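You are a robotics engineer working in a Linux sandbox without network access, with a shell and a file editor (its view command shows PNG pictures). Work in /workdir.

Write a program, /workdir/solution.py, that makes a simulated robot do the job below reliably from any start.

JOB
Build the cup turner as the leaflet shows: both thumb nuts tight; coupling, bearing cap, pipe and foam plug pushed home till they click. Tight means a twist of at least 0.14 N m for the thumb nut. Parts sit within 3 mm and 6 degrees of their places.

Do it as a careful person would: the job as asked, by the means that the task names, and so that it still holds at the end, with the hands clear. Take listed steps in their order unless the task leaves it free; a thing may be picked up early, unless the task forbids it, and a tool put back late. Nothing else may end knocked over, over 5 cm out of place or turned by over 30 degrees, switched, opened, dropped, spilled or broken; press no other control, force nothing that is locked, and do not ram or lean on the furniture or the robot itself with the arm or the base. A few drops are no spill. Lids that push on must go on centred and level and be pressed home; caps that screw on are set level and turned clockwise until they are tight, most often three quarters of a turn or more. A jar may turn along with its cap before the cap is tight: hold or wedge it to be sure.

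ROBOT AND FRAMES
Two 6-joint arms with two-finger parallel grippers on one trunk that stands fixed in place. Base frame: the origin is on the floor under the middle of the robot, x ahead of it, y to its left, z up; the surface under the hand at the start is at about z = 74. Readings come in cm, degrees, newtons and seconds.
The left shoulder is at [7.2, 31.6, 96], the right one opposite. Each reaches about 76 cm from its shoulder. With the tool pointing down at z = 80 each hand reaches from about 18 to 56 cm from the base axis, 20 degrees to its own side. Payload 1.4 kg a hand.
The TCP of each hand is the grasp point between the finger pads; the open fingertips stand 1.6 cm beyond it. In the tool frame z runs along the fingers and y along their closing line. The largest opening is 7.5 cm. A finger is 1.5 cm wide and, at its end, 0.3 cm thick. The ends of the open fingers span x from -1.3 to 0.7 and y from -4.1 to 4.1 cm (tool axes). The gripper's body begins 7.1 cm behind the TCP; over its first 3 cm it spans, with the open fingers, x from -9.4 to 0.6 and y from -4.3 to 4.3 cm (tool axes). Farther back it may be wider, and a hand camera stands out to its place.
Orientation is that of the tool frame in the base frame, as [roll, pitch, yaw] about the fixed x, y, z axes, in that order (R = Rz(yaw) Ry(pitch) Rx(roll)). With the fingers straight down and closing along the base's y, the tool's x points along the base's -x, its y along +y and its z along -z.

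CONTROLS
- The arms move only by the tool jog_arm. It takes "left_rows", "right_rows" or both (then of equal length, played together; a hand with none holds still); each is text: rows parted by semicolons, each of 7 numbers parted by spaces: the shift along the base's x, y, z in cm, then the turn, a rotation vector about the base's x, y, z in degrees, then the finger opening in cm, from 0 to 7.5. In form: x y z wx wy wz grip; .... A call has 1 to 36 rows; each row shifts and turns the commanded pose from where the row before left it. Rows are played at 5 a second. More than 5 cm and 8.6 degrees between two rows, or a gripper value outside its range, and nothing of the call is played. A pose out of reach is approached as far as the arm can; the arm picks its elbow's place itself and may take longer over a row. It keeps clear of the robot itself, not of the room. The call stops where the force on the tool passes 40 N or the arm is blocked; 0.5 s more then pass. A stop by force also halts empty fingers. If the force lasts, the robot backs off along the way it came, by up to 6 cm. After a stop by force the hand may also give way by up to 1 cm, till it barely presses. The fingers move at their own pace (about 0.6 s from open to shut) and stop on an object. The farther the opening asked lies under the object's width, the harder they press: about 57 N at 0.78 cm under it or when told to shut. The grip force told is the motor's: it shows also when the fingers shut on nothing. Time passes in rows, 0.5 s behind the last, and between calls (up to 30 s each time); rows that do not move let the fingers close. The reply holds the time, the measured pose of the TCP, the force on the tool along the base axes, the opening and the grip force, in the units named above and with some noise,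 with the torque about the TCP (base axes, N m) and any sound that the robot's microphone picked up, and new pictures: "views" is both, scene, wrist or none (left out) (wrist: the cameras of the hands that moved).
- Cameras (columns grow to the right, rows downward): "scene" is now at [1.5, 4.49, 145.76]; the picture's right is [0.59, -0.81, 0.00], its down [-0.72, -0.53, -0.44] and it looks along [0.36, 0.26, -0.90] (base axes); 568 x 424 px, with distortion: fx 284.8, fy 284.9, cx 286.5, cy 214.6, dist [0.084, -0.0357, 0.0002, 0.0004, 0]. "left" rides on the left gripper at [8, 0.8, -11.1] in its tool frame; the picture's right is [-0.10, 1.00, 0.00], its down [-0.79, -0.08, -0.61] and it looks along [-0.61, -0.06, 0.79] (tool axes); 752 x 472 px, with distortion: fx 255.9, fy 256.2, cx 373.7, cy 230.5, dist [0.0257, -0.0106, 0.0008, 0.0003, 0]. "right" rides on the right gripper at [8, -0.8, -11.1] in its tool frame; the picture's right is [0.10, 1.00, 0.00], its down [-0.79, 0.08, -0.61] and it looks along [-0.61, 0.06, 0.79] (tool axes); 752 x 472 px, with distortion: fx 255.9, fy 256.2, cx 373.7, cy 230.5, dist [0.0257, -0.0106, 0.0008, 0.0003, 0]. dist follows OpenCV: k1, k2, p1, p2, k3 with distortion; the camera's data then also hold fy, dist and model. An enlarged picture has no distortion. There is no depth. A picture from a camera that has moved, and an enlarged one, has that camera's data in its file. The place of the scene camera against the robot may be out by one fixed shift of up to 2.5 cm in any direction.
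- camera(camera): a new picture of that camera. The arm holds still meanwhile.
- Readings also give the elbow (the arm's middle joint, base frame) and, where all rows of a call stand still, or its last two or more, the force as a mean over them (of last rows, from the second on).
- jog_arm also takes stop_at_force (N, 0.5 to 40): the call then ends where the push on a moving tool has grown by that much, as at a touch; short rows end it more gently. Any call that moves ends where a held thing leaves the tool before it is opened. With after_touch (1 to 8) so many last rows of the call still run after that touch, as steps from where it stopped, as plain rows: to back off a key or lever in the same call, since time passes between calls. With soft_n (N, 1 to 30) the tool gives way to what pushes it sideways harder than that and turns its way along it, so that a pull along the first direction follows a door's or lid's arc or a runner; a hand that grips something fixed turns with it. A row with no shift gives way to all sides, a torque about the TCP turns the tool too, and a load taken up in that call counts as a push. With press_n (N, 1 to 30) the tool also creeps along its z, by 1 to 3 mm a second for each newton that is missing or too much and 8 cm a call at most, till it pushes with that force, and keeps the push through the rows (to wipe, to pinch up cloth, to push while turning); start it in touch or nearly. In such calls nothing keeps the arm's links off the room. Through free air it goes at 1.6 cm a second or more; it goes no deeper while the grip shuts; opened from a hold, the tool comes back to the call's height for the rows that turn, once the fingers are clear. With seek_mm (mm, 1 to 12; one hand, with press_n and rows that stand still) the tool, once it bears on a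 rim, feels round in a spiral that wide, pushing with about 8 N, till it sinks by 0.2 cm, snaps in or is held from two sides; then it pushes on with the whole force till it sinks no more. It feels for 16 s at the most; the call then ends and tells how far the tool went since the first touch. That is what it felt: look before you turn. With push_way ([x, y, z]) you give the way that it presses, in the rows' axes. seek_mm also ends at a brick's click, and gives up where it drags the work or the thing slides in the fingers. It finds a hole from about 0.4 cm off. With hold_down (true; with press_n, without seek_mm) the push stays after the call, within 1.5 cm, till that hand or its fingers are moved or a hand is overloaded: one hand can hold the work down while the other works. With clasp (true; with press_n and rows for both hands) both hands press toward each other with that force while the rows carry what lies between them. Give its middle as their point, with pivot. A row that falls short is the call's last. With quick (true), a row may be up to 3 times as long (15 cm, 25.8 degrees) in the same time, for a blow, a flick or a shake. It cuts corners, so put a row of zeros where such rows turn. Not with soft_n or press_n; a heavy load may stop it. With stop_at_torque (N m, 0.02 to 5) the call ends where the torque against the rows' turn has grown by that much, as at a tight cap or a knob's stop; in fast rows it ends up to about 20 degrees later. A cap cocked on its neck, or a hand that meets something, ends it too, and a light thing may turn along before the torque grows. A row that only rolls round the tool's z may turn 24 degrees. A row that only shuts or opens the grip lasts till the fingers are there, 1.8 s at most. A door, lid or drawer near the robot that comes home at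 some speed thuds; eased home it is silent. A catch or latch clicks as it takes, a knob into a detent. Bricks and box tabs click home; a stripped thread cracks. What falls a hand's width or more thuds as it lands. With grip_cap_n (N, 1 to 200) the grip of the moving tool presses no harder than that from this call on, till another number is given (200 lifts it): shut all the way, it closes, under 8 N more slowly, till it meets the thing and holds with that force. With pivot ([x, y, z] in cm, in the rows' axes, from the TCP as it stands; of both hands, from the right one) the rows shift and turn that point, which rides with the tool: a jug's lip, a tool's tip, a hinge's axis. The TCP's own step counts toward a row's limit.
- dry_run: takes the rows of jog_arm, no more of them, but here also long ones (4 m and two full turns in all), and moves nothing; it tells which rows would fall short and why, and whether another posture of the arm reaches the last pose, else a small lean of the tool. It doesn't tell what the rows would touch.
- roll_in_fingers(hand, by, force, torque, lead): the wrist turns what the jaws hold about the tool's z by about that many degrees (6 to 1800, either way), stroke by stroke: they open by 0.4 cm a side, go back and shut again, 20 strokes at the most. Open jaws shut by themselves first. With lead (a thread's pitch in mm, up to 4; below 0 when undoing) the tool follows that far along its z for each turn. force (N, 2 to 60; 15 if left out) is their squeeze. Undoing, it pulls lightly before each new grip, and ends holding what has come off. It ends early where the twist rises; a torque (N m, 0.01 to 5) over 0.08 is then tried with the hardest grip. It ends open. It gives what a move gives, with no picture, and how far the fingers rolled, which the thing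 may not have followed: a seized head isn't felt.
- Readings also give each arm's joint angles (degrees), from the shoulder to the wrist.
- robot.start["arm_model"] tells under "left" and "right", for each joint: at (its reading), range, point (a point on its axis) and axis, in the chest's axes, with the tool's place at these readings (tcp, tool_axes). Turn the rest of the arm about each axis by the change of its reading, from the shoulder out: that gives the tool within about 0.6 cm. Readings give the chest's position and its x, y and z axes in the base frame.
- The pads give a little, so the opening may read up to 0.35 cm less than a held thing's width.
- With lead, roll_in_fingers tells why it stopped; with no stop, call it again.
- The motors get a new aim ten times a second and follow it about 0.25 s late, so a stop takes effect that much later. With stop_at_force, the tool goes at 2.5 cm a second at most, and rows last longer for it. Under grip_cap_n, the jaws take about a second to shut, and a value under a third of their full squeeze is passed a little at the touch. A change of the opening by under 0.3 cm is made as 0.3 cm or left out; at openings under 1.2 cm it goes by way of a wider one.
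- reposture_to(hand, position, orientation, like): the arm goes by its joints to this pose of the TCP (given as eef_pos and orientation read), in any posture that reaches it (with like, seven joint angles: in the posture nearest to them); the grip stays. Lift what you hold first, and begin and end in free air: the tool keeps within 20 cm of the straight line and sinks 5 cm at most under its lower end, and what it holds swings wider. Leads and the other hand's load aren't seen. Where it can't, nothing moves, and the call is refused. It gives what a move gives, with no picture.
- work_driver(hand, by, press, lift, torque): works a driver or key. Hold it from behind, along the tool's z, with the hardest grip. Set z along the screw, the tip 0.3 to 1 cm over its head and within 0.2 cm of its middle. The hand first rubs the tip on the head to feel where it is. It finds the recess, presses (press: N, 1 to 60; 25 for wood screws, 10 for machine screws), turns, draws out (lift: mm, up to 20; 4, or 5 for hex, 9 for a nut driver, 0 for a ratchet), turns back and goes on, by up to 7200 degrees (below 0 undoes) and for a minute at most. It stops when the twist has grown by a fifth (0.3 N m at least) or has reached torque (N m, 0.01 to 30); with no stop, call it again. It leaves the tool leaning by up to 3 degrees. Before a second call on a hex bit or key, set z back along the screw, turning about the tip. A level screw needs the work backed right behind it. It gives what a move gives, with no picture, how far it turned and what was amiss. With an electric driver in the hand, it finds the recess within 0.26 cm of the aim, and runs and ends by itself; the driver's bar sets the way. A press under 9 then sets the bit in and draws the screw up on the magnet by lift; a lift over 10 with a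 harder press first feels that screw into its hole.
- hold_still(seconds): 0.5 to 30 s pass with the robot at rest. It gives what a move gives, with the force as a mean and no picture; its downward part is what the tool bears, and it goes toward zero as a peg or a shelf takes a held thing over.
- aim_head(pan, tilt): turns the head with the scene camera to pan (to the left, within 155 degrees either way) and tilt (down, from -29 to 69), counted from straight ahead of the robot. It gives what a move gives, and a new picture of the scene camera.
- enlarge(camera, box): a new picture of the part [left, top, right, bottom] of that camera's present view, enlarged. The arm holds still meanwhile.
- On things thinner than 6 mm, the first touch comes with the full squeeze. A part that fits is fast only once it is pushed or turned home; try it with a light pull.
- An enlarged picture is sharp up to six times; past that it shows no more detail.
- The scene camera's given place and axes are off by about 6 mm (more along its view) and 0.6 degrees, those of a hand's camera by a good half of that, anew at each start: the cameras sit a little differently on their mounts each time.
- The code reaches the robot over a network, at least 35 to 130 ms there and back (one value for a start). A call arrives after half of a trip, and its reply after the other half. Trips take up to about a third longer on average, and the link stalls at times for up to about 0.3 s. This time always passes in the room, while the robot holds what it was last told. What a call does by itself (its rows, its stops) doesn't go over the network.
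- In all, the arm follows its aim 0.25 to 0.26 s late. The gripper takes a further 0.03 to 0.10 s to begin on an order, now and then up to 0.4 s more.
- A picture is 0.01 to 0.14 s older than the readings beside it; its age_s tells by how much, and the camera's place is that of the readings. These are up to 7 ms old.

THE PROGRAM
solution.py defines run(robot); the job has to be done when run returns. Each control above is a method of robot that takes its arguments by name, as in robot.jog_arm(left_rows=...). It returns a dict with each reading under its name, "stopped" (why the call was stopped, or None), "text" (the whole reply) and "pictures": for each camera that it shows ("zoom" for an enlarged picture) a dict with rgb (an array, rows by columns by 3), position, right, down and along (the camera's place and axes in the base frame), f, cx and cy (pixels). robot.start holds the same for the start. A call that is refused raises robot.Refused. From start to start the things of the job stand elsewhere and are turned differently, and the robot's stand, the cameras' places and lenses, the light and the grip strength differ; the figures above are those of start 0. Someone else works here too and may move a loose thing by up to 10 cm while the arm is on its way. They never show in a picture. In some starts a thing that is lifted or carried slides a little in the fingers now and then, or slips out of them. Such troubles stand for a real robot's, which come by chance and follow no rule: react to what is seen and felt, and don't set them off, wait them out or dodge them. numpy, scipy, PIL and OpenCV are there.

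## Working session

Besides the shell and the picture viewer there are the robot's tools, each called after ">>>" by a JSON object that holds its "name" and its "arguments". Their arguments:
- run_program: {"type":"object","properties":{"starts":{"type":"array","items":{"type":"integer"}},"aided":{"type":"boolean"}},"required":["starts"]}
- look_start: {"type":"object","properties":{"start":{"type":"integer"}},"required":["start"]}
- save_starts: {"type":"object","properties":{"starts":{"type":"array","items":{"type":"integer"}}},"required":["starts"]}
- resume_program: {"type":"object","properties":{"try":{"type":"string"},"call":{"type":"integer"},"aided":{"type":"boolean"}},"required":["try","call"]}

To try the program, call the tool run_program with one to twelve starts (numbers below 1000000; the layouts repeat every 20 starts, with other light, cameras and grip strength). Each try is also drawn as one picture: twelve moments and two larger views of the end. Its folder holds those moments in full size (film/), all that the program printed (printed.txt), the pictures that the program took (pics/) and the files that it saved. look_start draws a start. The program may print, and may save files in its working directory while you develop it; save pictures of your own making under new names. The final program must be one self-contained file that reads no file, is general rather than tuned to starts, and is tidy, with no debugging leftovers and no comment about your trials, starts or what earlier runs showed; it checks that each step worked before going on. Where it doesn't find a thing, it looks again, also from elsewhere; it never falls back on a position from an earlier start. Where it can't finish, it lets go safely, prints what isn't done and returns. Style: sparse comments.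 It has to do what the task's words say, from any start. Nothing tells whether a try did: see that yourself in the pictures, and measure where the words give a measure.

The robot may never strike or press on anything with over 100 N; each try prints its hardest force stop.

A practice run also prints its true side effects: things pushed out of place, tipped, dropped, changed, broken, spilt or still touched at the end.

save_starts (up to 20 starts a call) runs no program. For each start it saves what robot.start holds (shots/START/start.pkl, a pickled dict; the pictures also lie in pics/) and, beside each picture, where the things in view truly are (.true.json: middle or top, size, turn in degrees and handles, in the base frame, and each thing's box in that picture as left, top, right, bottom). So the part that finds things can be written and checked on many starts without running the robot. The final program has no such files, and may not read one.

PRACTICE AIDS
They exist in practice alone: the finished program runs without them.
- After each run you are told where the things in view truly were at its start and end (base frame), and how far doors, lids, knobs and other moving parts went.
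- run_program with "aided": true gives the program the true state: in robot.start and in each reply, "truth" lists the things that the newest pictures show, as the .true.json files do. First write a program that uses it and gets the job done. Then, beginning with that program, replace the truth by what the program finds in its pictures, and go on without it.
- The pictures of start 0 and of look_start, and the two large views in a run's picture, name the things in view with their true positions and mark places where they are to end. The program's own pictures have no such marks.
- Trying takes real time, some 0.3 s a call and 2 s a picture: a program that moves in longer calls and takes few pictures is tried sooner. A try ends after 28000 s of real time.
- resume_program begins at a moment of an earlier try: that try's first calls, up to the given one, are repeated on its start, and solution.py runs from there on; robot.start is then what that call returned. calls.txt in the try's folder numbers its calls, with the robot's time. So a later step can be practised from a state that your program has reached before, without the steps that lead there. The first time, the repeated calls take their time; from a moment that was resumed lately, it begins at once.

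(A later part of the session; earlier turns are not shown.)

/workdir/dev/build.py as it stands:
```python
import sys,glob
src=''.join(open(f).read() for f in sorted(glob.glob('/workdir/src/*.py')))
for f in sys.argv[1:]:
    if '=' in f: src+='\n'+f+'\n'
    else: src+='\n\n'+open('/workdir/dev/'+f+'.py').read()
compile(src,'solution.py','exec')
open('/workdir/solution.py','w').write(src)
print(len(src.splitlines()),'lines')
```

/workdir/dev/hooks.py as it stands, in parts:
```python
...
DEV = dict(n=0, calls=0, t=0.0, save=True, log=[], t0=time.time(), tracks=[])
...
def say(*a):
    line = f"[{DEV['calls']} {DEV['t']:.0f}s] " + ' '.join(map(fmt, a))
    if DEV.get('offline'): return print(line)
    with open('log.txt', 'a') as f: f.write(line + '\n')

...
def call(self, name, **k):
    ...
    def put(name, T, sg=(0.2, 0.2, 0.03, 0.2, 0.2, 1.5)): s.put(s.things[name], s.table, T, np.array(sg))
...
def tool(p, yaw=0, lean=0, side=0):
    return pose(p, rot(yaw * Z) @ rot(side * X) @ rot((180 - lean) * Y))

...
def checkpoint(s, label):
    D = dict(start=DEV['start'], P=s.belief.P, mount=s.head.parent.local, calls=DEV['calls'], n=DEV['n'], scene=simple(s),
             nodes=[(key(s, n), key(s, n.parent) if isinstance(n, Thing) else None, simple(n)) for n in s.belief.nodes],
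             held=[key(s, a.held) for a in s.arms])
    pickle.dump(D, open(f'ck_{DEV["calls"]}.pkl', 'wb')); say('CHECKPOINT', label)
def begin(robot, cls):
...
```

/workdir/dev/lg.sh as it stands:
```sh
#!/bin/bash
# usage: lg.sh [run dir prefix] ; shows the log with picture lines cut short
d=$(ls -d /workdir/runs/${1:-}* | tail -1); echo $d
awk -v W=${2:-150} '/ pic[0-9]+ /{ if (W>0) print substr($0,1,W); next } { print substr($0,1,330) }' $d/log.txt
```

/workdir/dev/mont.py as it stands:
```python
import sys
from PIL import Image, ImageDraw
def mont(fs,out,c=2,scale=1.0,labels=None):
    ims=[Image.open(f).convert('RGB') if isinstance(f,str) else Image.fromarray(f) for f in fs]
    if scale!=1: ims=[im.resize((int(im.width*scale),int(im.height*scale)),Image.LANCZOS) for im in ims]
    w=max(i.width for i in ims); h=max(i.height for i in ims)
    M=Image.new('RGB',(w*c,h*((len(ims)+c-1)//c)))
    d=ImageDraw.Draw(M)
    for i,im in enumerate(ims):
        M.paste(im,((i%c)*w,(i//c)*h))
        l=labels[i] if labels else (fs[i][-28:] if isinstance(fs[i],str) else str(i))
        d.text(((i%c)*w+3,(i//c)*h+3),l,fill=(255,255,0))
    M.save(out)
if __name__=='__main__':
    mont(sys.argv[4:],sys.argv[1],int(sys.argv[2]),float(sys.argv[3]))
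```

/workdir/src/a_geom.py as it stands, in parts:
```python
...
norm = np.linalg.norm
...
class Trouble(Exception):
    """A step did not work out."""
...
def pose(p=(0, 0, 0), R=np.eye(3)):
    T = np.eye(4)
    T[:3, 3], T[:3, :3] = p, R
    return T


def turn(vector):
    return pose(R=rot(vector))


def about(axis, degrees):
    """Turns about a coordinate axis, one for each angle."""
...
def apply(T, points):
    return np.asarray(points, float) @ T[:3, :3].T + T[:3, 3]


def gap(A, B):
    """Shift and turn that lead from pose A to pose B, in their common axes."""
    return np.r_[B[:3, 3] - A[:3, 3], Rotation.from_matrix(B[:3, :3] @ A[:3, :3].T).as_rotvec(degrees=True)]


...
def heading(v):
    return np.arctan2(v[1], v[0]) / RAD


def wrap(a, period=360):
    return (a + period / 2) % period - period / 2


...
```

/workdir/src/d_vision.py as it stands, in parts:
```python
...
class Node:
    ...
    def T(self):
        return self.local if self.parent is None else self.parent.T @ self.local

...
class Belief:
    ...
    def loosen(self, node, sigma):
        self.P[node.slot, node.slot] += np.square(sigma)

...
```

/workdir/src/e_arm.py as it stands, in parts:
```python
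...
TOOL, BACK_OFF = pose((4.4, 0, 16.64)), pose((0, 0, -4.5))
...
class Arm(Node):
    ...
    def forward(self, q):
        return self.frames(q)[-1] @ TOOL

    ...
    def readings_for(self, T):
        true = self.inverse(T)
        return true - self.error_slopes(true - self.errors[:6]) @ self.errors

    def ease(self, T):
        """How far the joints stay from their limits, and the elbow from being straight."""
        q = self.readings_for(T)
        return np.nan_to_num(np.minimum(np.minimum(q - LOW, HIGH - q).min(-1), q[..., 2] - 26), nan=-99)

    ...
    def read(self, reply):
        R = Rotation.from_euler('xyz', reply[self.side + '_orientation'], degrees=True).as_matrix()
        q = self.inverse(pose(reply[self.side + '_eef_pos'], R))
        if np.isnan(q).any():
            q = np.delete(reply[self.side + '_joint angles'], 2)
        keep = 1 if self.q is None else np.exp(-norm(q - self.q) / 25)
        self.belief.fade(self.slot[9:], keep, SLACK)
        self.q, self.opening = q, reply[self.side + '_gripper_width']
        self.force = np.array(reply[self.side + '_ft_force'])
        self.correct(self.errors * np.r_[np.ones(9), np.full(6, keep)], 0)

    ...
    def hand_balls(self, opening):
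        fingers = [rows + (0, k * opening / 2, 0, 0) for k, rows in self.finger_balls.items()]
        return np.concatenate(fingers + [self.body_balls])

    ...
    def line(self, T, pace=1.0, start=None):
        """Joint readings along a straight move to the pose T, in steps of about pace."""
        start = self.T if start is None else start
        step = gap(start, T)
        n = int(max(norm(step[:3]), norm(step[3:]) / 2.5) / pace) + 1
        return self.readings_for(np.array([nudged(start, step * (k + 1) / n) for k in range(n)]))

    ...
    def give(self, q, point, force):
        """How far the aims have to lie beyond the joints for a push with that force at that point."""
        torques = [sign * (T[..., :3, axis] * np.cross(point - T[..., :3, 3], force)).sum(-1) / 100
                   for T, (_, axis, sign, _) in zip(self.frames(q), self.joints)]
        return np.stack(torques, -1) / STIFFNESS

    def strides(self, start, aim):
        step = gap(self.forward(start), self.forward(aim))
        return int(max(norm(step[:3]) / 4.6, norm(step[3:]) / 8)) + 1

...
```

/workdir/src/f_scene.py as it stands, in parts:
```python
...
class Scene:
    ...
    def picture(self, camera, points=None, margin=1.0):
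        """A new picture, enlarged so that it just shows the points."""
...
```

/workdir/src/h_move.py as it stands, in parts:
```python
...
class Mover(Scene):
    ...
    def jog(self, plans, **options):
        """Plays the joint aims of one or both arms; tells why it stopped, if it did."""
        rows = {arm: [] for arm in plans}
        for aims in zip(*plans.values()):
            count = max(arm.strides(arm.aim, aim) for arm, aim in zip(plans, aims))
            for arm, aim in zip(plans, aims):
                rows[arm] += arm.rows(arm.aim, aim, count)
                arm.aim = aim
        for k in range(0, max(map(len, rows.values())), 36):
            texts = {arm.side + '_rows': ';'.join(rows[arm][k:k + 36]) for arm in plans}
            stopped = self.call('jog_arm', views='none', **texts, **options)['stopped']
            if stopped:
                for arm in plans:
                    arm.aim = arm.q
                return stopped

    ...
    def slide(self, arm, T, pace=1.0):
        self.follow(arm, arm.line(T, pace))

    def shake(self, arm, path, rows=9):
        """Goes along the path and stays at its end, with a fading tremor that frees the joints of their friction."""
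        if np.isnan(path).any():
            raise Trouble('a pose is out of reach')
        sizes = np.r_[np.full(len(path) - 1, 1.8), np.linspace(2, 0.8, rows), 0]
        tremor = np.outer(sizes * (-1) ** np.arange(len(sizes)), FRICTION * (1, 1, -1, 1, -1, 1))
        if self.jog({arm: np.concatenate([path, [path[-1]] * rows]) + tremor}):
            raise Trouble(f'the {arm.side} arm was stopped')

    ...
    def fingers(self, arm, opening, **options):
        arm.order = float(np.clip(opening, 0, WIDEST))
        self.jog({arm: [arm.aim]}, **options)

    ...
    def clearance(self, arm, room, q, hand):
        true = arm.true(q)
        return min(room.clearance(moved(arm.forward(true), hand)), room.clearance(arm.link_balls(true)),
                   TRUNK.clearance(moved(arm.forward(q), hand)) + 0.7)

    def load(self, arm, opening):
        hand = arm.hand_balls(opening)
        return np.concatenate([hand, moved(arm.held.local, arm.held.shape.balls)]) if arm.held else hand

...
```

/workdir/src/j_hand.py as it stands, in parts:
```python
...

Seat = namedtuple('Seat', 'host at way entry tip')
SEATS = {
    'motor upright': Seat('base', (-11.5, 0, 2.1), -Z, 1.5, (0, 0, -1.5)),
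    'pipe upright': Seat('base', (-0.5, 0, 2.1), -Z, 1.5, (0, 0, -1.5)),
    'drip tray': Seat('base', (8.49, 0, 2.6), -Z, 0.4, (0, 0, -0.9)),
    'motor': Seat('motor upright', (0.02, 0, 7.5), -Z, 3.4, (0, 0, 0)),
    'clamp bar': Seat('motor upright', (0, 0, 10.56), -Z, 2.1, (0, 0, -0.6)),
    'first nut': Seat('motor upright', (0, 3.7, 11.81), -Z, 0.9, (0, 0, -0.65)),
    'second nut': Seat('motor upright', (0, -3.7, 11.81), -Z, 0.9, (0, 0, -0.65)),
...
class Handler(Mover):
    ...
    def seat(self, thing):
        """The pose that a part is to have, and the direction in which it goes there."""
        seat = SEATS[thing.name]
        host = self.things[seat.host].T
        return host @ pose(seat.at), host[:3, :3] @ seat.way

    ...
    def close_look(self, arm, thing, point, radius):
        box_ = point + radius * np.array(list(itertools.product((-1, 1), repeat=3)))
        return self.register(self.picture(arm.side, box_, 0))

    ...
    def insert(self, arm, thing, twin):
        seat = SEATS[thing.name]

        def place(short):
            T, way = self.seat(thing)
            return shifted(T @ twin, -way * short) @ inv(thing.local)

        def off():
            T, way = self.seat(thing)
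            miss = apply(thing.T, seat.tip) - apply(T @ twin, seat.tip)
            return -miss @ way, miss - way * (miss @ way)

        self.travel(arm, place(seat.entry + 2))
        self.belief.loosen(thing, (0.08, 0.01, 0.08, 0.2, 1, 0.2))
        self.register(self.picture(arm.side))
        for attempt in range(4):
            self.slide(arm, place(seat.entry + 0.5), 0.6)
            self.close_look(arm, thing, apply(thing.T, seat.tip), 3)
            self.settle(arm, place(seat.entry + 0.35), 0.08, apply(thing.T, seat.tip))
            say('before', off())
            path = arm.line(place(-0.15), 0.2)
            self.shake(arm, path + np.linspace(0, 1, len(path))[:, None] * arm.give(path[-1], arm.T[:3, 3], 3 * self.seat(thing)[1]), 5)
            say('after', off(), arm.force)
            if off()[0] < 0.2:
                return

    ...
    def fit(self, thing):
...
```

```bash
cd /workdir; cat > dev/t3.py <<'EOF'
def main(robot):
    s = begin(robot, Handler)
    t = s.things['first nut']; arm = s.left
    def tr():
        r = s.call('hold_still', seconds=0.6)
        x = [x for x in r.get('truth', []) if 'nut' in x['name'] and x['centre'][2] > 80]
        return x and (x[0]['centre'], x[0]['yaw'], x[0]['tilt']), 'F', arm.force, 'M', np.array(r['left_moment']), 'q6', arm.q[5], 'lead', arm.aim[5] - arm.q[5], 'open', arm.opening, r['left_grasp_force']
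    s.picture('left')
    say(tr())
    z = [t.T[2, 3]]
    def at(deg, dz=0):
        P = s.seat(t)[0][:3, 3].copy(); P[2] = z[0] + dz
        return tool(P + 1.37 * Z, deg)
    def arc(a, b, dz=0, step=7.5): return arm.readings_for(np.array([at(d, dz) for d in np.linspace(a, b, int(abs(a - b) / step) + 2)[1:]]))
    def quick(aims, **k):
        rows = []
        for a in aims:
            rows += arm.rows(arm.aim, a, 1); arm.aim = a
        r = s.call('jog_arm', views='none', left_rows=';'.join(rows), quick=True, **k)
        if r['stopped']: arm.aim = arm.q
        return r['stopped']
    now = heading(-arm.T[:3, 0])
    s.fingers(arm, 0, grip_cap_n=12)
    for k in range(14):
        path = arc(now, -95, -0.05, 14 if k < 7 else 7.5)
        aims = arm.aims(path + arm.give(path, t.T[:3, 3], -2.5 * Z))
        stopped = quick(aims) if k < 7 else s.jog({arm: aims}, stop_at_torque=0.12)
        now = heading(-arm.T[:3, 0])
        say('stroke', k, stopped, now, gap(at(now), arm.T), tr())
        if stopped: break
        z[0] = arm.T[2, 3] - 1.37 if k == 0 else z[0] - 0.055
        s.fingers(arm, 4.2)
        quick(arm.aims(arc(now, 125, 0.1, 18))); now = 125
        say('back', gap(at(now), arm.T))
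        s.fingers(arm, 0)
    checkpoint(s, 'seated')
    s.fingers(arm, 0, grip_cap_n=200)
    for k in range(14):
        path = arc(now, now - 3, 0, 7.5); now -= 3
        s.jog({arm: arm.aims(path)})
        say('step', k, now, heading(-arm.T[:3, 0]), tr())
        if abs(DEV['last']['left_moment'][2]) > 0.3: break
    s.fingers(arm, 4.2)
    say(tr())
    s.close_look(arm, t, apply(t.T, (0, 0, -0.6)), 2.5)
EOF
python dev/build.py hooks t3 "RESUME=('018_start0',129)"
```

```text
1512 lines
```

>>> {"name": "resume_program", "arguments": {"try": "018_start0", "call": 129, "aided": true}}

```text
start 0: the program ran to its end; ended at 442 s after 85 calls; force stops 0; side effects: none; picture: runs/020_start0/film.png
truly, at the start (base frame, cm): turner base middle [32.5, 30.0, 75.0], turned -90.0 degrees; motor upright middle [37.2, 70.3, 81.0], turned -89.0 degrees; pipe upright middle [37.4, 63.3, 80.0], turned -89.0 degrees; drip tray middle [19.7, 11.2, 76.7], turned 67.0 degrees; geared motor middle [37.6, 55.2, 79.0], turned 97.0 degrees; clamp bar middle [45.1, 72.1, 76.4], turned -4.0 degrees; bearing bush middle [31.6, -8.9, 77.6], turned -95.0 degrees; thumb nut middle [31.1, 59.6, 76.4], turned 131.0 degrees; thumb nut middle [29.8, 47.2, 74.6], turned 6.0 degrees; shaft coupling middle [31.8, -1.8, 77.1], turned 89.0 degrees; bearing cap middle [19.9, 66.8, 76.4], turned 180.0 degrees; banded pipe middle [39.8, -0.5, 76.8], turned -95.0 degrees; green foam plug middle [31.9, 6.4, 78.6], turned -91.0 degrees; motor parts board middle [31.4, 62.2, 75.4], turned -89.0 degrees; pipe parts board middle [30.3, -0.3, 75.0], turned -91.0 degrees; purple t-shirt middle [35.1, -39.0, 76.8], its own corners (two of the hem, then the upper outer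 ends) [[33.3, -45.3, 74.2], [42.0, -42.4, 74.2], [44.7, -39.4, 74.1], [26.9, -43.4, 74.1]], the middle of its top edge [37.2, -29.0, 74.2], 20% lying open
truly, at the end (base frame, cm): turner base middle [32.4, 30.0, 75.0], turned -90.0 degrees; motor upright middle [32.4, 41.5, 81.3], turned -90.0 degrees; pipe upright middle [32.4, 30.5, 80.3], turned -90.0 degrees; drip tray middle [32.5, 21.6, 76.6], turned -90.0 degrees; geared motor middle [32.4, 40.7, 83.6], turned 178.0 degrees; clamp bar middle [32.3, 41.6, 86.6], turned -91.0 degrees; bearing bush middle [31.6, -8.9, 77.6], turned -178.0 degrees; thumb nut middle [36.1, 41.5, 87.8], turned 104.0 degrees; thumb nut middle [29.8, 47.2, 74.6], turned 6.0 degrees; shaft coupling middle [31.8, -1.8, 77.1], turned 90.0 degrees; banded pipe middle [39.8, -0.5, 76.8], turned -178.0 degrees; green foam plug middle [31.9, 6.4, 78.6], turned -92.0 degrees; motor parts board middle [31.4, 62.2, 75.4], turned -89.0 degrees; cup turner leaflet middle [64.1, 27.6, 87.3], turned -89.0 degrees; purple t-shirt middle [35.1, -39.0, 76.8], its own corners (two of the hem, then the upper outer ends) [[33.3, -45.3, 74.2], [42.0, -42.4, 74.2], [44.7, -39.4, 74.1], [26.9, -43.4, 74.1]], the middle of its top edge [37.2, -29.0, 74.2], 20% lying open; pipe parts board middle [30.3, -0.3, 75.0], turned -91.0 degrees
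done 120s real, cpu 3
```

```bash
cd /workdir; dev/lg.sh 020 0
```

```text
/workdir/runs/020_start0
[129 0s] resumed [ 0.02  0.02  0.01 -0.04 -0.    0.02]
[129 0s] resumed [ 0.07 -0.    0.03 -0.02  0.03  0.06]
[131 272s] (((36.30 41.50 88.50) 165.00 1) F [-0.5  0.   0.7] M [-0.01 -0.07 -0.03] q6 -15.63 lead 0.12 open 2.08 56.90)
[134 276s] stroke 0 None -94.84 [-0.01 -0.03 -0.28 -0.49  0.17 -0.  ] (((36.00 41.20 88.40) 72.00 1) F [2.7 1.4 0.2] M [-0.02  0.1   0.04] q6 -106.01 lead -0.22 open 2.12 14.40)
[136 280s] back [ 0.1   0.06  0.32  0.3   0.3  -0.06]
[139 287s] stroke 1 None -94.72 [-0.06 -0.13  0.09 -1.01 -0.21  0.  ] (((36.00 41.30 88.40) -150.00 1) F [2.5 0.2 2.2] M [-0.05  0.07  0.08] q6 -106.05 lead -0.27 open 2.09 13.80)
[141 291s] back [ 0.05  0.07  0.35  0.3   0.31 -0.16]
[144 298s] stroke 2 None -95.12 [-0.04 -0.12  0.11 -0.92 -0.19  0.  ] (((36.00 41.40 88.30) -6.00 0) F [1.7 1.  2.3] M [-0.04  0.12  0.04] q6 -106.41 lead 0.09 open 2.08 13.60)
[146 302s] back [ 0.04  0.21  0.34  0.25  0.04 -0.15]
[149 310s] stroke 3 None -95.02 [-0.03 -0.08  0.13 -1.01 -0.09  0.  ] (((36.00 41.40 88.20) 142.00 0) F [2.6 0.1 2.2] M [-0.01  0.07  0.04] q6 -106.40 lead 0.08 open 2.09 12.90)
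[151 314s] back [ 0.03  0.15  0.42  0.37  0.37 -0.06]
[154 321s] stroke 4 None -95.02 [-0.05 -0.04  0.23 -0.91 -0.09  0.  ] (((36.00 41.40 88.20) -73.00 0) F [2.2 0.4 2. ] M [-0.04  0.05  0.02] q6 -106.41 lead 0.09 open 2.14 7.80)
[156 325s] back [-0.05  0.1   0.49  0.31  0.45 -0.17]
[159 332s] stroke 5 None -94.72 [-0.06 -0.14  0.27 -0.9  -0.11  0.  ] (((36.00 41.30 88.10) 67.00 1) F [2.1 0.2 2. ] M [-0.06  0.06  0.03] q6 -105.85 lead -0.47 open 2.12 14.30)
[161 336s] back [-0.1   0.1   0.49  0.22  0.24  0.14]
[164 343s] stroke 6 None -94.61 [-0.1  -0.13  0.29 -1.01 -0.31  0.  ] (((36.00 41.40 88.10) -153.00 0) F [2.  0.  3.2] M [-0.08 -0.03  0.05] q6 -105.92 lead -0.40 open 2.08 14.40)
[166 347s] back [-0.11  0.33  0.5   0.31  0.45  0.13]
[169 362s] stroke 7 None -94.81 [-0.09 -0.19  0.21 -1.21 -0.29  0.  ] (((36.00 41.40 88.00) -4.00 0) F [2.5 1.  2.3] M [-0.06  0.06  0.03] q6 -106.22 lead -0.10 open 2.08 12.70)
[171 366s] back [-0.13  0.15  0.57  0.16  0.47 -0.27]
[174 378s] stroke 8 None -95.00 [-0.08 -0.11  0.26 -1.03 -0.48  0.  ] (((36.00 41.40 87.90) 145.00 0) F [2.8 1.  2. ] M [-0.04  0.03  0.02] q6 -106.42 lead 0.10 open 2.08 13.40)
[176 383s] back [-0.12  0.15  0.61  0.03  0.48  0.03]
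[179 398s] stroke 9 None -94.91 [-0.09 -0.07  0.3  -0.72 -0.5   0.  ] (((36.00 41.50 87.90) -64.00 0) F [ 2.7 -0.4  2.1] M [-0.01  0.09  0.04] q6 -106.19 lead -0.13 open 2.08 12.70)
[181 402s] back [-0.12  0.04  0.6   0.09  0.4  -0.07]
[183 413s]     jog_arm stopped in row 25 (left hand): the torque grew by the amount asked; the commanded pose is now the measured one
[184 414s] stroke 10 stopped in row 25 (left hand): the torque grew by the amount asked; the commanded pose is now the measured one -45.86 [ 0.   -0.13  0.27 -0.84 -0.83  0.  ] (((36.00 41.40 87.80) 139.00 0) F [-1.5  0.   0.4] M [-0.01  0.03  0.  ] q6 -57.75 lead -0.00 open 2.09 13.90)
[184 414s] CHECKPOINT seated
[187 417s] step 0 -48.86 -47.66 (((36.10 41.30 87.80) 138.00 1) F [-1.1  0.3  3. ] M [-0.15 -0.07  0.07] q6 -58.95 lead -1.68 open 2.04 55.90)
[189 419s] step 1 -51.86 -49.96 (((36.10 41.40 87.80) 135.00 0) F [0.7 0.2 5.1] M [-0.22 -0.07  0.07] q6 -61.50 lead -1.96 open 2.04 56.50)
[191 421s] step 2 -54.86 -53.26 (((36.10 41.40 87.80) 132.00 0) F [1.4 0.6 2.2] M [-0.08 -0.1   0.15] q6 -64.63 lead -1.68 open 2.04 56.30)
[193 423s] step 3 -57.86 -56.06 (((36.10 41.40 87.80) 129.00 0) F [1.6 1.2 2.4] M [-0.14 -0.01  0.11] q6 -67.23 lead -1.95 open 2.04 56.40)
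[195 425s] step 4 -60.86 -59.26 (((36.10 41.40 87.80) 126.00 0) F [1.4 0.6 1.8] M [-0.17 -0.04  0.15] q6 -70.45 lead -1.61 open 2.04 55.60)
[197 427s] step 5 -63.86 -62.14 (((36.00 41.40 87.90) 123.00 0) F [ 0.7 -0.5  1. ] M [-0.1   0.14  0.16] q6 -73.04 lead -1.92 open 2.04 56.30)
[199 428s] step 6 -66.86 -64.75 (((36.10 41.40 87.80) 120.00 0) F [0.  0.5 5.9] M [-0.18  0.    0.23] q6 -75.78 lead -2.11 open 2.04 56.10)
[201 430s] step 7 -69.86 -67.65 (((36.10 41.40 87.80) 118.00 0) F [1.5 0.2 2.2] M [-0.13 -0.02  0.21] q6 -78.39 lead -2.44 open 2.04 55.80)
[203 432s] step 8 -72.86 -70.73 (((36.00 41.40 87.80) 114.00 0) F [ 2.2 -0.4  2.3] M [-0.13  0.19  0.26] q6 -81.72 lead -2.07 open 2.04 56.30)
[205 434s] step 9 -75.86 -73.23 (((36.10 41.40 87.80) 112.00 0) F [ 0.6 -0.5  5. ] M [-0.17  0.07  0.25] q6 -84.19 lead -2.58 open 2.04 55.70)
[207 436s] step 10 -78.86 -76.32 (((36.10 41.40 87.80) 109.00 0) F [1.9 0.1 1.4] M [-0.12  0.12  0.27] q6 -87.21 lead -2.57 open 2.04 55.80)
[209 438s] step 11 -81.86 -79.12 (((36.10 41.40 87.80) 106.00 0) F [0.5 0.8 1.6] M [-0.18 -0.07  0.27] q6 -89.96 lead -2.85 open 2.04 56.00)
[211 440s] step 12 -84.86 -81.92 (((36.10 41.40 87.80) 104.00 0) F [ 1.7 -0.3  2.4] M [-0.16  0.08  0.32] q6 -92.85 lead -3.01 open 2.04 55.60)
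[213 442s] (((36.10 41.50 87.80) 104.00 0) F [1.2 1.3 0.3] M [-0.04  0.03  0.05] q6 -95.37 lead -0.49 open 4.24 0.00)
```

```bash
cd /workdir; python - <<'EOF'
import re
p='src/h_move.py'; s=open(p).read()
s=s.replace("""            count = max(arm.strides(arm.aim, aim) for arm, aim in zip(plans, aims))
""","""            count = max(arm.strides(arm.aim, aim, 3 if 'quick' in options else 1) for arm, aim in zip(plans, aims))
""")
s=s.replace("""    def shake(self, arm, path, rows=9):""","""    def shake(self, arm, path, rows=9, **options):""")
s=s.replace("""        if self.jog({arm: np.concatenate([path, [path[-1]] * rows]) + tremor}):""","""        if self.jog({arm: np.concatenate([path, [path[-1]] * rows]) + tremor}, **options):""")
open(p,'w').write(s)
p='src/e_arm.py'; s=open(p).read()
s=s.replace("""    def strides(self, start, aim):
        step = gap(self.forward(start), self.forward(aim))
        return int(max(norm(step[:3]) / 4.6, norm(step[3:]) / 8)) + 1""","""    def strides(self, start, aim, length):
        step = gap(self.forward(start), self.forward(aim)) / length
        return int(max(norm(step[:3]) / 4.6, norm(step[3:]) / 8)) + 1""")
s=s.replace("""        self.force = np.array(reply[self.side + '_ft_force'])""","""        self.force, self.moment = np.array(reply[self.side + '_ft_force']), np.array(reply[self.side + '_moment'])""")
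open(p,'w').write(s)
p='src/j_hand.py'; s=open(p).read()
s=s.replace("(0, 0, 10.56)","(0, 0, 10.5)").replace("11.81","11.75")
s=s.replace("'host at way entry tip')","'host at way entry tip proud', defaults=[0])")
s=s.replace("-Z, 0.9, (0, 0, -0.65))","-Z, 0.96, (0, 0, -0.65), 0.62)")
s=s.replace("path = arm.line(place(-0.15), 0.2)","path = arm.line(place(seat.proud - 0.15), 0.2)").replace("if off()[0] < 0.2:","if off()[0] < seat.proud + 0.2:")
open(p,'w').write(s)
EOF
cat > src/k_nut.py <<'EOF'


# ---------------------------------------------------------------- thumb nuts

PITCH, TIGHT = 0.1, 0.26  # cm for a turn, and the twist to aim at in N m


class Screwer(Handler):
    def over_nut(self, nut, yaws):
        """Tool poses that hold a nut from above."""
        host = self.things['motor upright'].T
        centre = host @ pose((*SEATS[nut.name].at[:2], nut.local[2, 3] + 1.25))
        return centre @ about(2, np.asarray(yaws) - heading(host[:3, 0])) @ turn(180 * Y)

    def swing(self, arm, nut):
        """The first and last yaw of the longest free stroke."""
        yaws, room, hand = np.arange(270, -271, -5), self.room(arm, (nut,)), arm.hand_balls(4.2)
        poses = self.over_nut(nut, yaws)
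        free = [e > 7 and self.clearance(arm, room, q, hand[hand[:, 2] < -2]) > 0.5
                for e, q in zip(arm.ease(poses), arm.readings_for(poses))]
        runs = [[yaw for _, yaw in run] for good, run in itertools.groupby(zip(free, yaws), lambda p: p[0]) if good]
        run = max(runs, key=len, default=[])
        if len(run) < 12:
            raise Trouble(f'there is no room to turn the {nut.name}')
        return run[0], run[-1]

    def screw(self, arm, nut):
        """Runs the nut, which the hand holds on its stud, down and tightens it."""
        host, seat = self.things['motor upright'], SEATS[nut.name]
        if arm.held:
            arm.held = None
            self.put(nut, host, host.T @ pose(seat.at + seat.proud * Z), (0.03, 0.03, 0.08, 0.5, 0.5, 0))
        first, last = self.swing(arm, nut)

        def yaw():
            return (first + last) / 2 + wrap(heading(-arm.T[:3, 0]) - (first + last) / 2)

        def arc(to, step, press=0.0):
            path = arm.readings_for(self.over_nut(nut, np.linspace(yaw(), to, int(abs(to - yaw()) / step) + 2)[1:]))
            return path + arm.give(path, nut.T[:3, 3], -press * Z)

        def tighten():
            self.fingers(arm, 0, grip_cap_n=200)
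            aim, twists = yaw(), [0]
            while aim > last and (len(twists) < 12 or twists[-1] > 0.13):
                aim -= 5
                self.jog({arm: arm.aims(arc(aim, 20, 1.5))})
                twists.append(arm.moment[2])
                say('tighten', aim, yaw(), arm.moment)
                if np.mean(twists[-2:]) > TIGHT:
                    return True
            return False

        seated = False
        for stroke in range(32):
            self.fingers(arm, 0, grip_cap_n=18)
            if not 1.6 < arm.opening < 2.5:
                raise Trouble(f'the fingers missed the {nut.name}')
            if not seated:
                before = yaw()
                seated = self.jog({arm: arm.aims(arc(last, 15, 2.5))}, quick=True, stop_at_torque=0.11)
                seated = seated or arm.moment[2] > 0.13
                nut.local[2, 3] = max(nut.local[2, 3] - PITCH * (before - yaw()) / 360, seat.at[2])
                say('stroke', stroke, seated, gap(self.over_nut(nut, yaw()), arm.T), arm.moment, arm.opening, nut.local[2, 3])
            if seated and yaw() > last + 45:
                if tighten():
                    break
                seated = False
            self.fingers(arm, 4.2)
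            self.shake(arm, arc(first, 21), 4, quick=True)
            say('back', gap(self.over_nut(nut, yaw()), arm.T))
            if stroke % 5 == 2:
                self.belief.loosen(nut, 0.1 * np.eye(6)[2])
                self.close_look(arm, nut, nut.T[:3, 3], 3)
        else:
            raise Trouble(f'the {nut.name} does not get tight')
        self.fingers(arm, 4.2, grip_cap_n=200)
        nut.fitted = True
        self.slide(arm, arm.T @ BACK_OFF)
        self.belief.loosen(nut, 0.1 * np.eye(6)[2])
        self.close_look(arm, nut, nut.T[:3, 3], 3)
        say(nut.name, 'sits', gap(pose(seat.at), nut.local))
EOF
cat > dev/t3.py <<'EOF'
def truth(s, *names):
    s.picture('left')
    r = s.call('hold_still', seconds=0.6)
    return [(x['name'], x['centre'], x['yaw'], x['tilt']) for x in r.get('truth', []) if any(n in x['name'] for n in names)]
def main(robot):
    s = begin(robot, Screwer); T = s.things
    arm = s.left
    arm.held = None; n = T['first nut']
    s.put(n, T['motor upright'], s.seat(n)[0], (0.03, 0.03, 0.08, 0.5, 0.5, 0))
    s.screw(arm, n)
    say(truth(s, 'nut', 'upright', 'base', 'bar', 'motor'))
    n = T['second nut']
    arm, twin, opening = s.fit(n)
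    s.screw(arm, n)
    say(truth(s, 'nut', 'upright', 'base', 'bar', 'motor'))
    checkpoint(s, 'nuts')
    c = T['coupling']
    SEATS['coupling'] = SEATS['coupling']._replace(proud=0.6)
    arm, twin, opening = s.fit(c)
    checkpoint(s, 'coupling offered')
    s.picture(arm.side)
    say(truth(s, 'coupling', 'upright', 'base', 'motor'))
    s.close_look(arm, c, c.T[:3, 3], 4)
EOF
python dev/build.py hooks t3 "RESUME=('020_start0',184)"
```

```text
1572 lines
```

>>> {"name": "resume_program", "arguments": {"try": "020_start0", "call": 184, "aided": true}}

```text
start 0: the program ran to its end; ended at 641 s after 113 calls; force stops 0; side effects: ct coupling is still touched; picture: runs/021_start0/film.png
truly, at the start (base frame, cm): turner base middle [32.5, 30.0, 75.0], turned -90.0 degrees; motor upright middle [37.2, 70.3, 81.0], turned -89.0 degrees; pipe upright middle [37.4, 63.3, 80.0], turned -89.0 degrees; drip tray middle [19.7, 11.2, 76.7], turned 67.0 degrees; geared motor middle [37.6, 55.2, 79.0], turned 97.0 degrees; clamp bar middle [45.1, 72.1, 76.4], turned -4.0 degrees; bearing bush middle [31.6, -8.9, 77.6], turned -95.0 degrees; thumb nut middle [31.1, 59.6, 76.4], turned 131.0 degrees; thumb nut middle [29.8, 47.2, 74.6], turned 6.0 degrees; shaft coupling middle [31.8, -1.8, 77.1], turned 89.0 degrees; bearing cap middle [19.9, 66.8, 76.4], turned 180.0 degrees; banded pipe middle [39.8, -0.5, 76.8], turned -95.0 degrees; green foam plug middle [31.9, 6.4, 78.6], turned -91.0 degrees; motor parts board middle [31.4, 62.2, 75.4], turned -89.0 degrees; pipe parts board middle [30.3, -0.3, 75.0], turned -91.0 degrees; purple t-shirt middle [35.1, -39.0, 76.8], its own corners (two of the hem, then the upper outer ends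) [[33.3, -45.3, 74.2], [42.0, -42.4, 74.2], [44.7, -39.4, 74.1], [26.9, -43.4, 74.1]], the middle of its top edge [37.2, -29.0, 74.2], 20% lying open
truly, at the end (base frame, cm): turner base middle [32.4, 30.0, 75.0], turned -90.0 degrees; motor upright middle [32.3, 41.9, 81.4], turned -90.0 degrees; pipe upright middle [32.4, 30.5, 80.3], turned -90.0 degrees; drip tray middle [32.5, 21.6, 76.6], turned -90.0 degrees; geared motor middle [32.3, 41.3, 83.7], turned -90.0 degrees; clamp bar middle [32.2, 42.4, 86.6], turned -90.0 degrees; bearing bush middle [31.6, -8.9, 77.6], turned 179.0 degrees; thumb nut middle [36.0, 42.4, 87.9], turned 115.0 degrees; thumb nut middle [28.6, 42.3, 87.9], turned -98.0 degrees; shaft coupling middle [32.3, 37.8, 83.8], turned -121.0 degrees; banded pipe middle [39.8, -0.5, 76.9], turned 179.0 degrees; green foam plug middle [31.9, 6.4, 78.7], turned 179.0 degrees; motor parts board middle [31.4, 62.2, 75.4], turned -89.0 degrees; cup turner leaflet middle [64.1, 27.6, 87.3], turned -89.0 degrees; pipe parts board middle [30.3, -0.3, 75.0], turned -91.0 degrees; purple t-shirt middle [35.1, -39.0, 76.8], its own corners (two of the hem, then the upper outer ends) [[33.3, -45.3, 74.2], [42.0, -42.4, 74.2], [44.7, -39.4, 74.1], [26.9, -43.4, 74.1]], the middle of its top edge [37.2, -29.0, 74.2], 20% lying open
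done 412s real, cpu 14
```

```bash
cd /workdir; dev/lg.sh 021 120
```

```text
/workdir/runs/021_start0
[184 0s] resumed [-0.    0.01  0.09 -0.09 -0.   -0.  ]
[184 0s] resumed [ 0.   -0.01  0.05 -0.04  0.    0.  ]
[186 417s]     jog_arm stopped in row 2 (left hand): the torque grew by the amount asked; the commanded pose is now the measured one
[186 417s] stroke 0 stopped in row 2 (left hand): the torque grew by the amount asked; the commanded pose is now the measured one [-0.02 -0.11  0.23 -0.47 -0.84  0.  ] [-0.02  0.1  -0.03] 2.10 11.75
[188 422s] back [-0.02 -0.04 -0.09  0.03  0.28  0.01]
[191 426s] tighten 130.40 132.19 [-0.04  0.03  0.21]
[192 426s] tighten 125.40 127.09 [-0.09  0.04  0.14]
[193 427s] tighten 120.40 122.30 [-0.03  0.03  0.25]
[194 428s] tighten 115.40 117.60 [ 0.04 -0.08  0.26]
[195 429s] tighten 110.40 112.70 [-0.02 -0.19  0.32]
[198 431s]   pic35 left x3.5 0.4s MB:0.78/260(0.11) L:0.62/184 base:0.74/131(0.09) MU:0.53/204(0.08) motor:0.26/168(0.05
[198 431s] first nut sits [ 0.02  0.    0.02 -0.12  0.42 -0.  ]
[200 433s] ((turner base (32.40 30.00 75.00) -90.00 0) (motor upright (32.30 41.50 81.30) -90.00 0) (pipe upright (32.40 30.50 80.30) -90.00 0) (geared motor (32.30 40.70 83.60) 179.00 90) (clamp bar (32.30 41.60 86.60) -91.00 0) (thumb nut (36.00 41.50 87.80) 114.00 0) (thumb nut (29.80 47.20 74.60) 6.00 0) (motor parts board (
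[200 433s] second nut plan (3.86 inf) ([-0.    0.    1.07] [ 0.    0.01 -1.  ] [-0.01 -0.   -1.  ] (2.50 3 3.10) (1.36 6 3.00))
[202 437s]   pic36 left x1.0 0.3s base:0.53/221(0.29) MB:0.70/140(0.29) MU:0.48/89(0.26) PU:0.78/23(0.27) motor:0.53/38(
[204 438s]   pic37 left x4.7 0.9s L:0.55/267 base:0.55/89(0.19) MB:0.40/104(0.19) n2:0.36/227(0.16) MU:0.69/45(0.16)
[210 449s]   pic38 left x1.0 0.3s base:0.74/177(0.15) MB:0.84/164(0.14) PB:0.84/129(0.18) MU:0.61/35(0.14) PU:0.67/114(0
[212 450s]   pic39 left x3.1 0.6s base:0.54/98(0.04) MB:0.54/201(0.07) MU:0.64/50(0.05) PU:0.62/188(0.04) motor:0.23/69(
[213 454s] before (1.25 [ 0.04 -0.   -0.  ])
[214 456s] after (0.88 [ 0.18  0.08 -0.  ]) [-1.1 -1.   4.8]
[216 457s]   pic40 left x3.1 0.7s base:0.54/103(0.17) MB:0.51/199(0.27) MU:0.45/50(0.19) PU:0.59/199(0.16) motor:0.14/44
[217 461s] before (1.31 [-0.02 -0.02  0.  ])
[218 463s] after (0.68 [ 0.08  0.02 -0.  ]) [0.2 0.1 3.4]
[220 467s] stroke 0 False [-0.22 -0.23 -0.29 -0.96  0.41 -0.  ] [ 0.   -0.05  0.02] 2.11 12.34
[222 472s] back [0.15 0.09 0.1  0.03 0.15 0.  ]
[224 479s] stroke 1 False [-0.06 -0.06  0.04 -0.47  0.21 -0.  ] [-0.01  0.04  0.06] 2.08 12.28
[226 483s] back [ 0.25  0.15  0.14 -0.11  0.13  0.01]
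[228 490s] stroke 2 False [-0.07  0.05  0.08 -0.36  0.4  -0.  ] [ 0.02 -0.08  0.08] 2.08 12.21
[230 495s] back [ 0.33  0.2   0.17  0.41 -0.01 -0.  ]
[231 495s]   pic41 left x2.6 0.6s base:0.75/43(0.15) MB:0.71/200(0.17) MU:0.57/56(0.13) bar:0.56/162(0.08) L:0.58/287 mo
[233 503s] stroke 3 False [-0.03 -0.03  0.03 -0.28  0.38 -0.  ] [-0.02 -0.05  0.06] 2.10 12.18
[235 507s] back [0.2  0.12 0.07 0.09 0.07 0.  ]
[237 515s] stroke 4 False [-0.08 -0.01 -0.   -0.47  0.58 -0.  ] [ 0.03 -0.03  0.  ] 2.12 12.12
[239 520s] back [ 0.27  0.17  0.12 -0.12 -0.02  0.  ]
[241 528s] stroke 5 False [-0.04 -0.05  0.01 -0.28  0.39 -0.  ] [0.01 0.11 0.05] 2.11 12.05
[243 532s] back [0.28 0.19 0.14 0.23 0.09 0.  ]
[245 539s] stroke 6 False [-0.08  0.02  0.02 -0.38  0.4  -0.  ] [-0.05  0.03  0.04] 2.08 11.99
[247 544s] back [0.28 0.21 0.11 0.09 0.08 0.  ]
[249 551s] stroke 7 False [-0.03  0.02  0.01 -0.38  0.39 -0.  ] [ 0.03 -0.08  0.  ] 2.09 11.92
[251 556s] back [0.28 0.11 0.04 0.15 0.15 0.  ]
[252 556s]   pic42 left x2.6 0.5s base:0.74/45(0.18) MB:0.69/196(0.19) MU:0.57/58(0.15) bar:0.58/168(0.11) L:0.58/292 mo
[254 563s] stroke 8 False [-0.04 -0.02 -0.04 -0.18  0.45 -0.  ] [ 0.02 -0.12  0.01] 2.11 11.87
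[256 568s] back [ 0.2   0.11  0.02 -0.2   0.01  0.01]
[258 577s]     jog_arm stopped in row 16 (left hand): the torque grew by the amount asked; the commanded pose is now the measured one
[258 577s] stroke 9 stopped in row 16 (left hand): the torque grew by the amount asked; the commanded pose is now the measured one [-0.04  0.02 -0.04 -0.28  0.21 -0.  ] [0.02 0.09 0.  ] 2.06 11.81
[260 582s] back [ 0.05 -0.01  0.05  0.33 -0.13 -0.  ]
[263 586s] tighten 135.15 136.25 [-0.05  0.07  0.13]
[264 587s] tighten 130.15 131.15 [ 0.01 -0.13  0.09]
[265 588s] tighten 125.15 126.96 [-0.01  0.22  0.17]
[266 588s] tighten 120.15 121.75 [-0.07  0.06  0.22]
[267 589s] tighten 115.15 116.86 [-0.01  0.14  0.2 ]
[268 590s] tighten 110.15 112.06 [0.02 0.13 0.22]
[269 591s] tighten 105.15 107.36 [-0.04  0.04  0.22]
[270 591s] tighten 100.15 102.26 [0.07 0.07 0.31]
[273 594s]   pic43 left x3.8 0.9s MB:0.75/213(0.04) L:0.62/183 base:0.67/57(0.09) MU:0.47/87(0.06) motor:0.21/184(0.05) 
[273 594s] second nut sits [ 0.03  0.    0.12 -0.19  0.    0.  ]
[275 596s] ((turner base (32.40 30.00 75.00) -90.00 0) (motor upright (32.30 41.50 81.30) -90.00 0) (pipe upright (32.40 30.50 80.30) -90.00 0) (geared motor (32.30 40.70 83.60) -157.00 90) (clamp bar (32.30 41.60 86.60) -91.00 0) (thumb nut (36.00 41.50 87.80) 115.00 0) (thumb nut (28.60 41.50 87.80) -99.00 0) (motor parts boar
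[275 596s] CHECKPOINT nuts
[275 596s] coupling plan (2.74 inf) ([0.3 0.  0.6] [-0.01 -0.   -1.  ] [-0.02 -0.04 -1.  ] (1.29 0 4.90) (1.45 0 3.60))
[277 603s]   pic44 left x1.0 0.4s PB:0.69/141(0.38) coup:0.41/56(0.35) bush:0.44/90(0.41) pipe:0.65/114(0.35) foam:0.81/
[279 605s]   pic45 left x3.3 0.4s bush:0.24/52(0.14) pipe:0.56/74(0.17) L:0.56/246 coup:0.50/217(0.14)
[286 623s]   pic46 left x1.0 0.4s base:0.58/42(0.06) PU:0.60/52(0.05) tray:0.62/44(0.07) motor:0.41/43(0.06) bar:0.57/11
[288 625s]   pic47 left x2.6 0.8s base:0.59/73(0.07) MU:0.17/14(0.07) PU:0.71/84(0.07) motor:0.19/21(0.05) bar:0.08/220(
[292 636s] before (1.75 [-0.06  0.   -0.01])
[293 639s] after (0.33 [0.05 0.   0.14]) [ 0.  -3.   0.4]
[293 639s] CHECKPOINT coupling offered
[296 641s] ((turner base (32.40 30.00 75.00) -90.00 0) (motor upright (32.30 41.90 81.40) -90.00 4) (pipe upright (32.40 30.50 80.30) -90.00 0) (geared motor (32.30 41.30 83.70) -90.00 86) (shaft coupling (32.30 37.80 83.80) -121.00 89) (motor parts board (31.40 62.20 75.40) -89.00 0))
[297 641s]   pic48 left x2.1 0.8s base:0.64/32(0.09) MU:0.11/51(0.08) PU:0.69/73(0.08) tray:0.46/20(0.10) motor:0.10/135
```

```bash
cd /workdir; python dev/mont.py /tmp/m.png 2 1 runs/021_start0/v046.jpg runs/021_start0/v047.jpg runs/021_start0/v048.jpg runs/021_start0/v043.jpg; ls runs/021_start0/film
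```

```text
00_269s.png
01_286s.png
02_320s.png
03_338s.png
04_379s.png
05_402s.png
06_449s.png
07_474s.png
08_532s.png
09_563s.png
10_625s.png
11_641s.png
```

View /tmp/m.png

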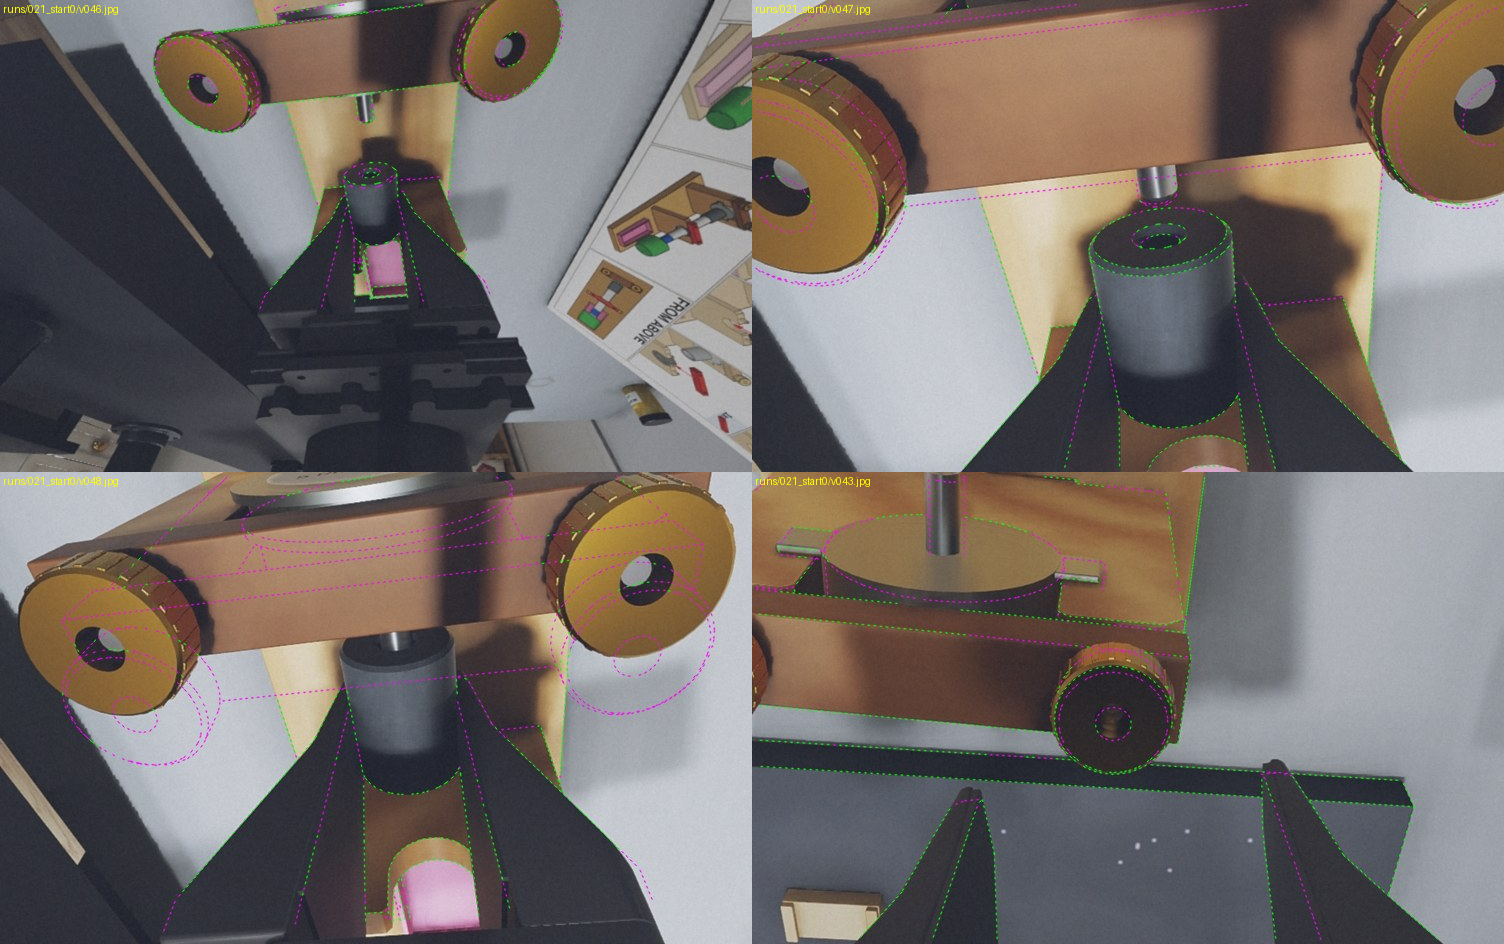

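```bash
cd /workdir; python - <<'EOF'
import pickle,numpy as np,json,glob
np.set_printoptions(precision=3,suppress=True)
L=pickle.load(open('runs/021_start0/log.pkl','rb'))
for i,(n,k,r) in enumerate(L):
    if n in('camera','enlarge') : print(i+185,n,list(r.keys())[:6], r.get('t'), L[i-1][2].get('t'), np.array(r.get('left_eef_pos',0))-np.array(L[i-1][2].get('left_eef_pos',0)), L[i-1][0])
for i in range(len(L)-14,len(L)):
    n,k,r=L[i]; print(i+185,n,r.get('t'),r.get('left_eef_pos'),r.get('left_orientation'),r.get('left_ft_force'),len(k.get('left_rows','').split(';')))
print(open(sorted(glob.glob('runs/021_start0/pics/*.json'))[-3]).read()[:900])
EOF
ls runs/021_start0/pics | tail
```

```text
198 enlarge ['stopped', 'text', '3.46 times; it has an f, cx and cy of its own'] None 431.3 [-36.32 -41.79 -93.49] jog_arm
199 camera ['stopped', 'text', 'taken'] None None 0 enlarge
202 camera ['stopped', 'text', 'taken'] None 436.8 [-30.08 -47.4  -80.66] jog_arm
204 enlarge ['stopped', 'text', '4.65 times; it has an f, cx and cy of its own'] None 438.5 [-29.87 -47.69 -77.28] jog_arm
210 camera ['stopped', 'text', 'taken'] None 449.0 [-28.97 -41.67 -92.07] jog_arm
212 enlarge ['stopped', 'text', '3.11 times; it has an f, cx and cy of its own'] None 450.5 [-28.86 -41.5  -90.38] jog_arm
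216 enlarge ['stopped', 'text', '3.11 times; it has an f, cx and cy of its own'] None 457.1 [-28.99 -41.38 -90.38] jog_arm
231 enlarge ['stopped', 'text', '2.60 times; it has an f, cx and cy of its own'] None 495.2 [-29.37 -42.22 -90.17] jog_arm
252 enlarge ['stopped', 'text', '2.59 times; it has an f, cx and cy of its own'] None 556.0 [-29.32 -42.13 -89.74] jog_arm
273 enlarge ['stopped', 'text', '3.82 times; it has an f, cx and cy of its own'] None 593.9 [-28.98 -41.65 -93.71] jog_arm
274 camera ['stopped', 'text', 'taken'] None None 0 enlarge
277 camera ['stopped', 'text', 'taken'] None 602.8 [-31.05   2.29 -82.67] jog_arm
279 enlarge ['stopped', 'text', '3.26 times; it has an f, cx and cy of its own'] None 604.7 [-31.02   2.49 -79.48] jog_arm
286 camera ['stopped', 'text', 'taken'] None 623.3 [-31.86 -34.45 -84.8 ] jog_arm
288 enlarge ['stopped', 'text', '2.65 times; it has an f, cx and cy of its own'] None 625.2 [-31.92 -36.19 -84.43] jog_arm
294 camera ['stopped', 'text', 'taken'] None 639.4 [-32.05 -37.9  -84.33] jog_arm
295 camera ['stopped', 'text', 'taken'] None None 0 camera
297 enlarge ['stopped', 'text', '2.13 times; it has an f, cx and cy of its own'] None 640.7 [-32.05 -37.89 -84.33] hold_still
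284 jog_arm 614.3 [30.83, -2.28, 82.07] [-177.8, 2.7, 92.5] [0.2, -1.7, -1.5] 6
285 jog_arm 623.3 [31.86, 34.45, 84.8] [-179.8, 5.2, 93.0] [-0.2, 0.9, 0.2] 36
286 camera None None None None 1
287 jog_arm 625.2 [31.92, 36.19, 84.43] [-179.8, 4.4, 92.5] [-2.1, -0.5, 0.0] 4
288 enlarge None None None None 1
289 jog_arm 628.7 [32.21, 36.42, 84.46] [179.7, 4.4, 92.6] [-2.1, 0.9, 0.0] 10
290 jog_arm 631.3 [31.99, 36.54, 84.32] [180.0, 4.1, 92.8] [-0.9, 0.2, -0.6] 10
291 jog_arm 633.8 [31.99, 36.49, 84.2] [-180.0, 4.0, 92.2] [1.5, 0.3, -0.6] 10
292 jog_arm 636.4 [31.91, 36.46, 84.25] [-179.7, 4.0, 92.6] [-0.7, 0.9, 0.1] 10
293 jog_arm 639.4 [32.05, 37.9, 84.33] [-179.9, 3.4, 92.5] [0.0, -3.0, 0.4] 12
294 camera None None None None 1
295 camera None None None None 1
296 hold_still 640.7 [32.05, 37.89, 84.33] [-179.9, 3.4, 92.5] [0.8, -3.0, 1.9] 1
297 enlarge None None None None 1
{"position": [32.52, 46.57, 94.91], "right": [0.9986, -0.0541, 0.0048], "down": [-0.0439, -0.7525, 0.6573], "along": [-0.0319, -0.6564, -0.7537], "f": 255.9, "cx": 373.7, "cy": 230.5, "fy": 256.2, "dist": [0.0257, -0.0106, 0.0008, 0.0003, 0], "model": "radial", "age_s": 0.094}
335_left.json
335_left.png
338_zoom.json
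338_zoom.png
344_left.json
344_left.png
345_left.json
345_left.png
347_zoom.json
347_zoom.png
```

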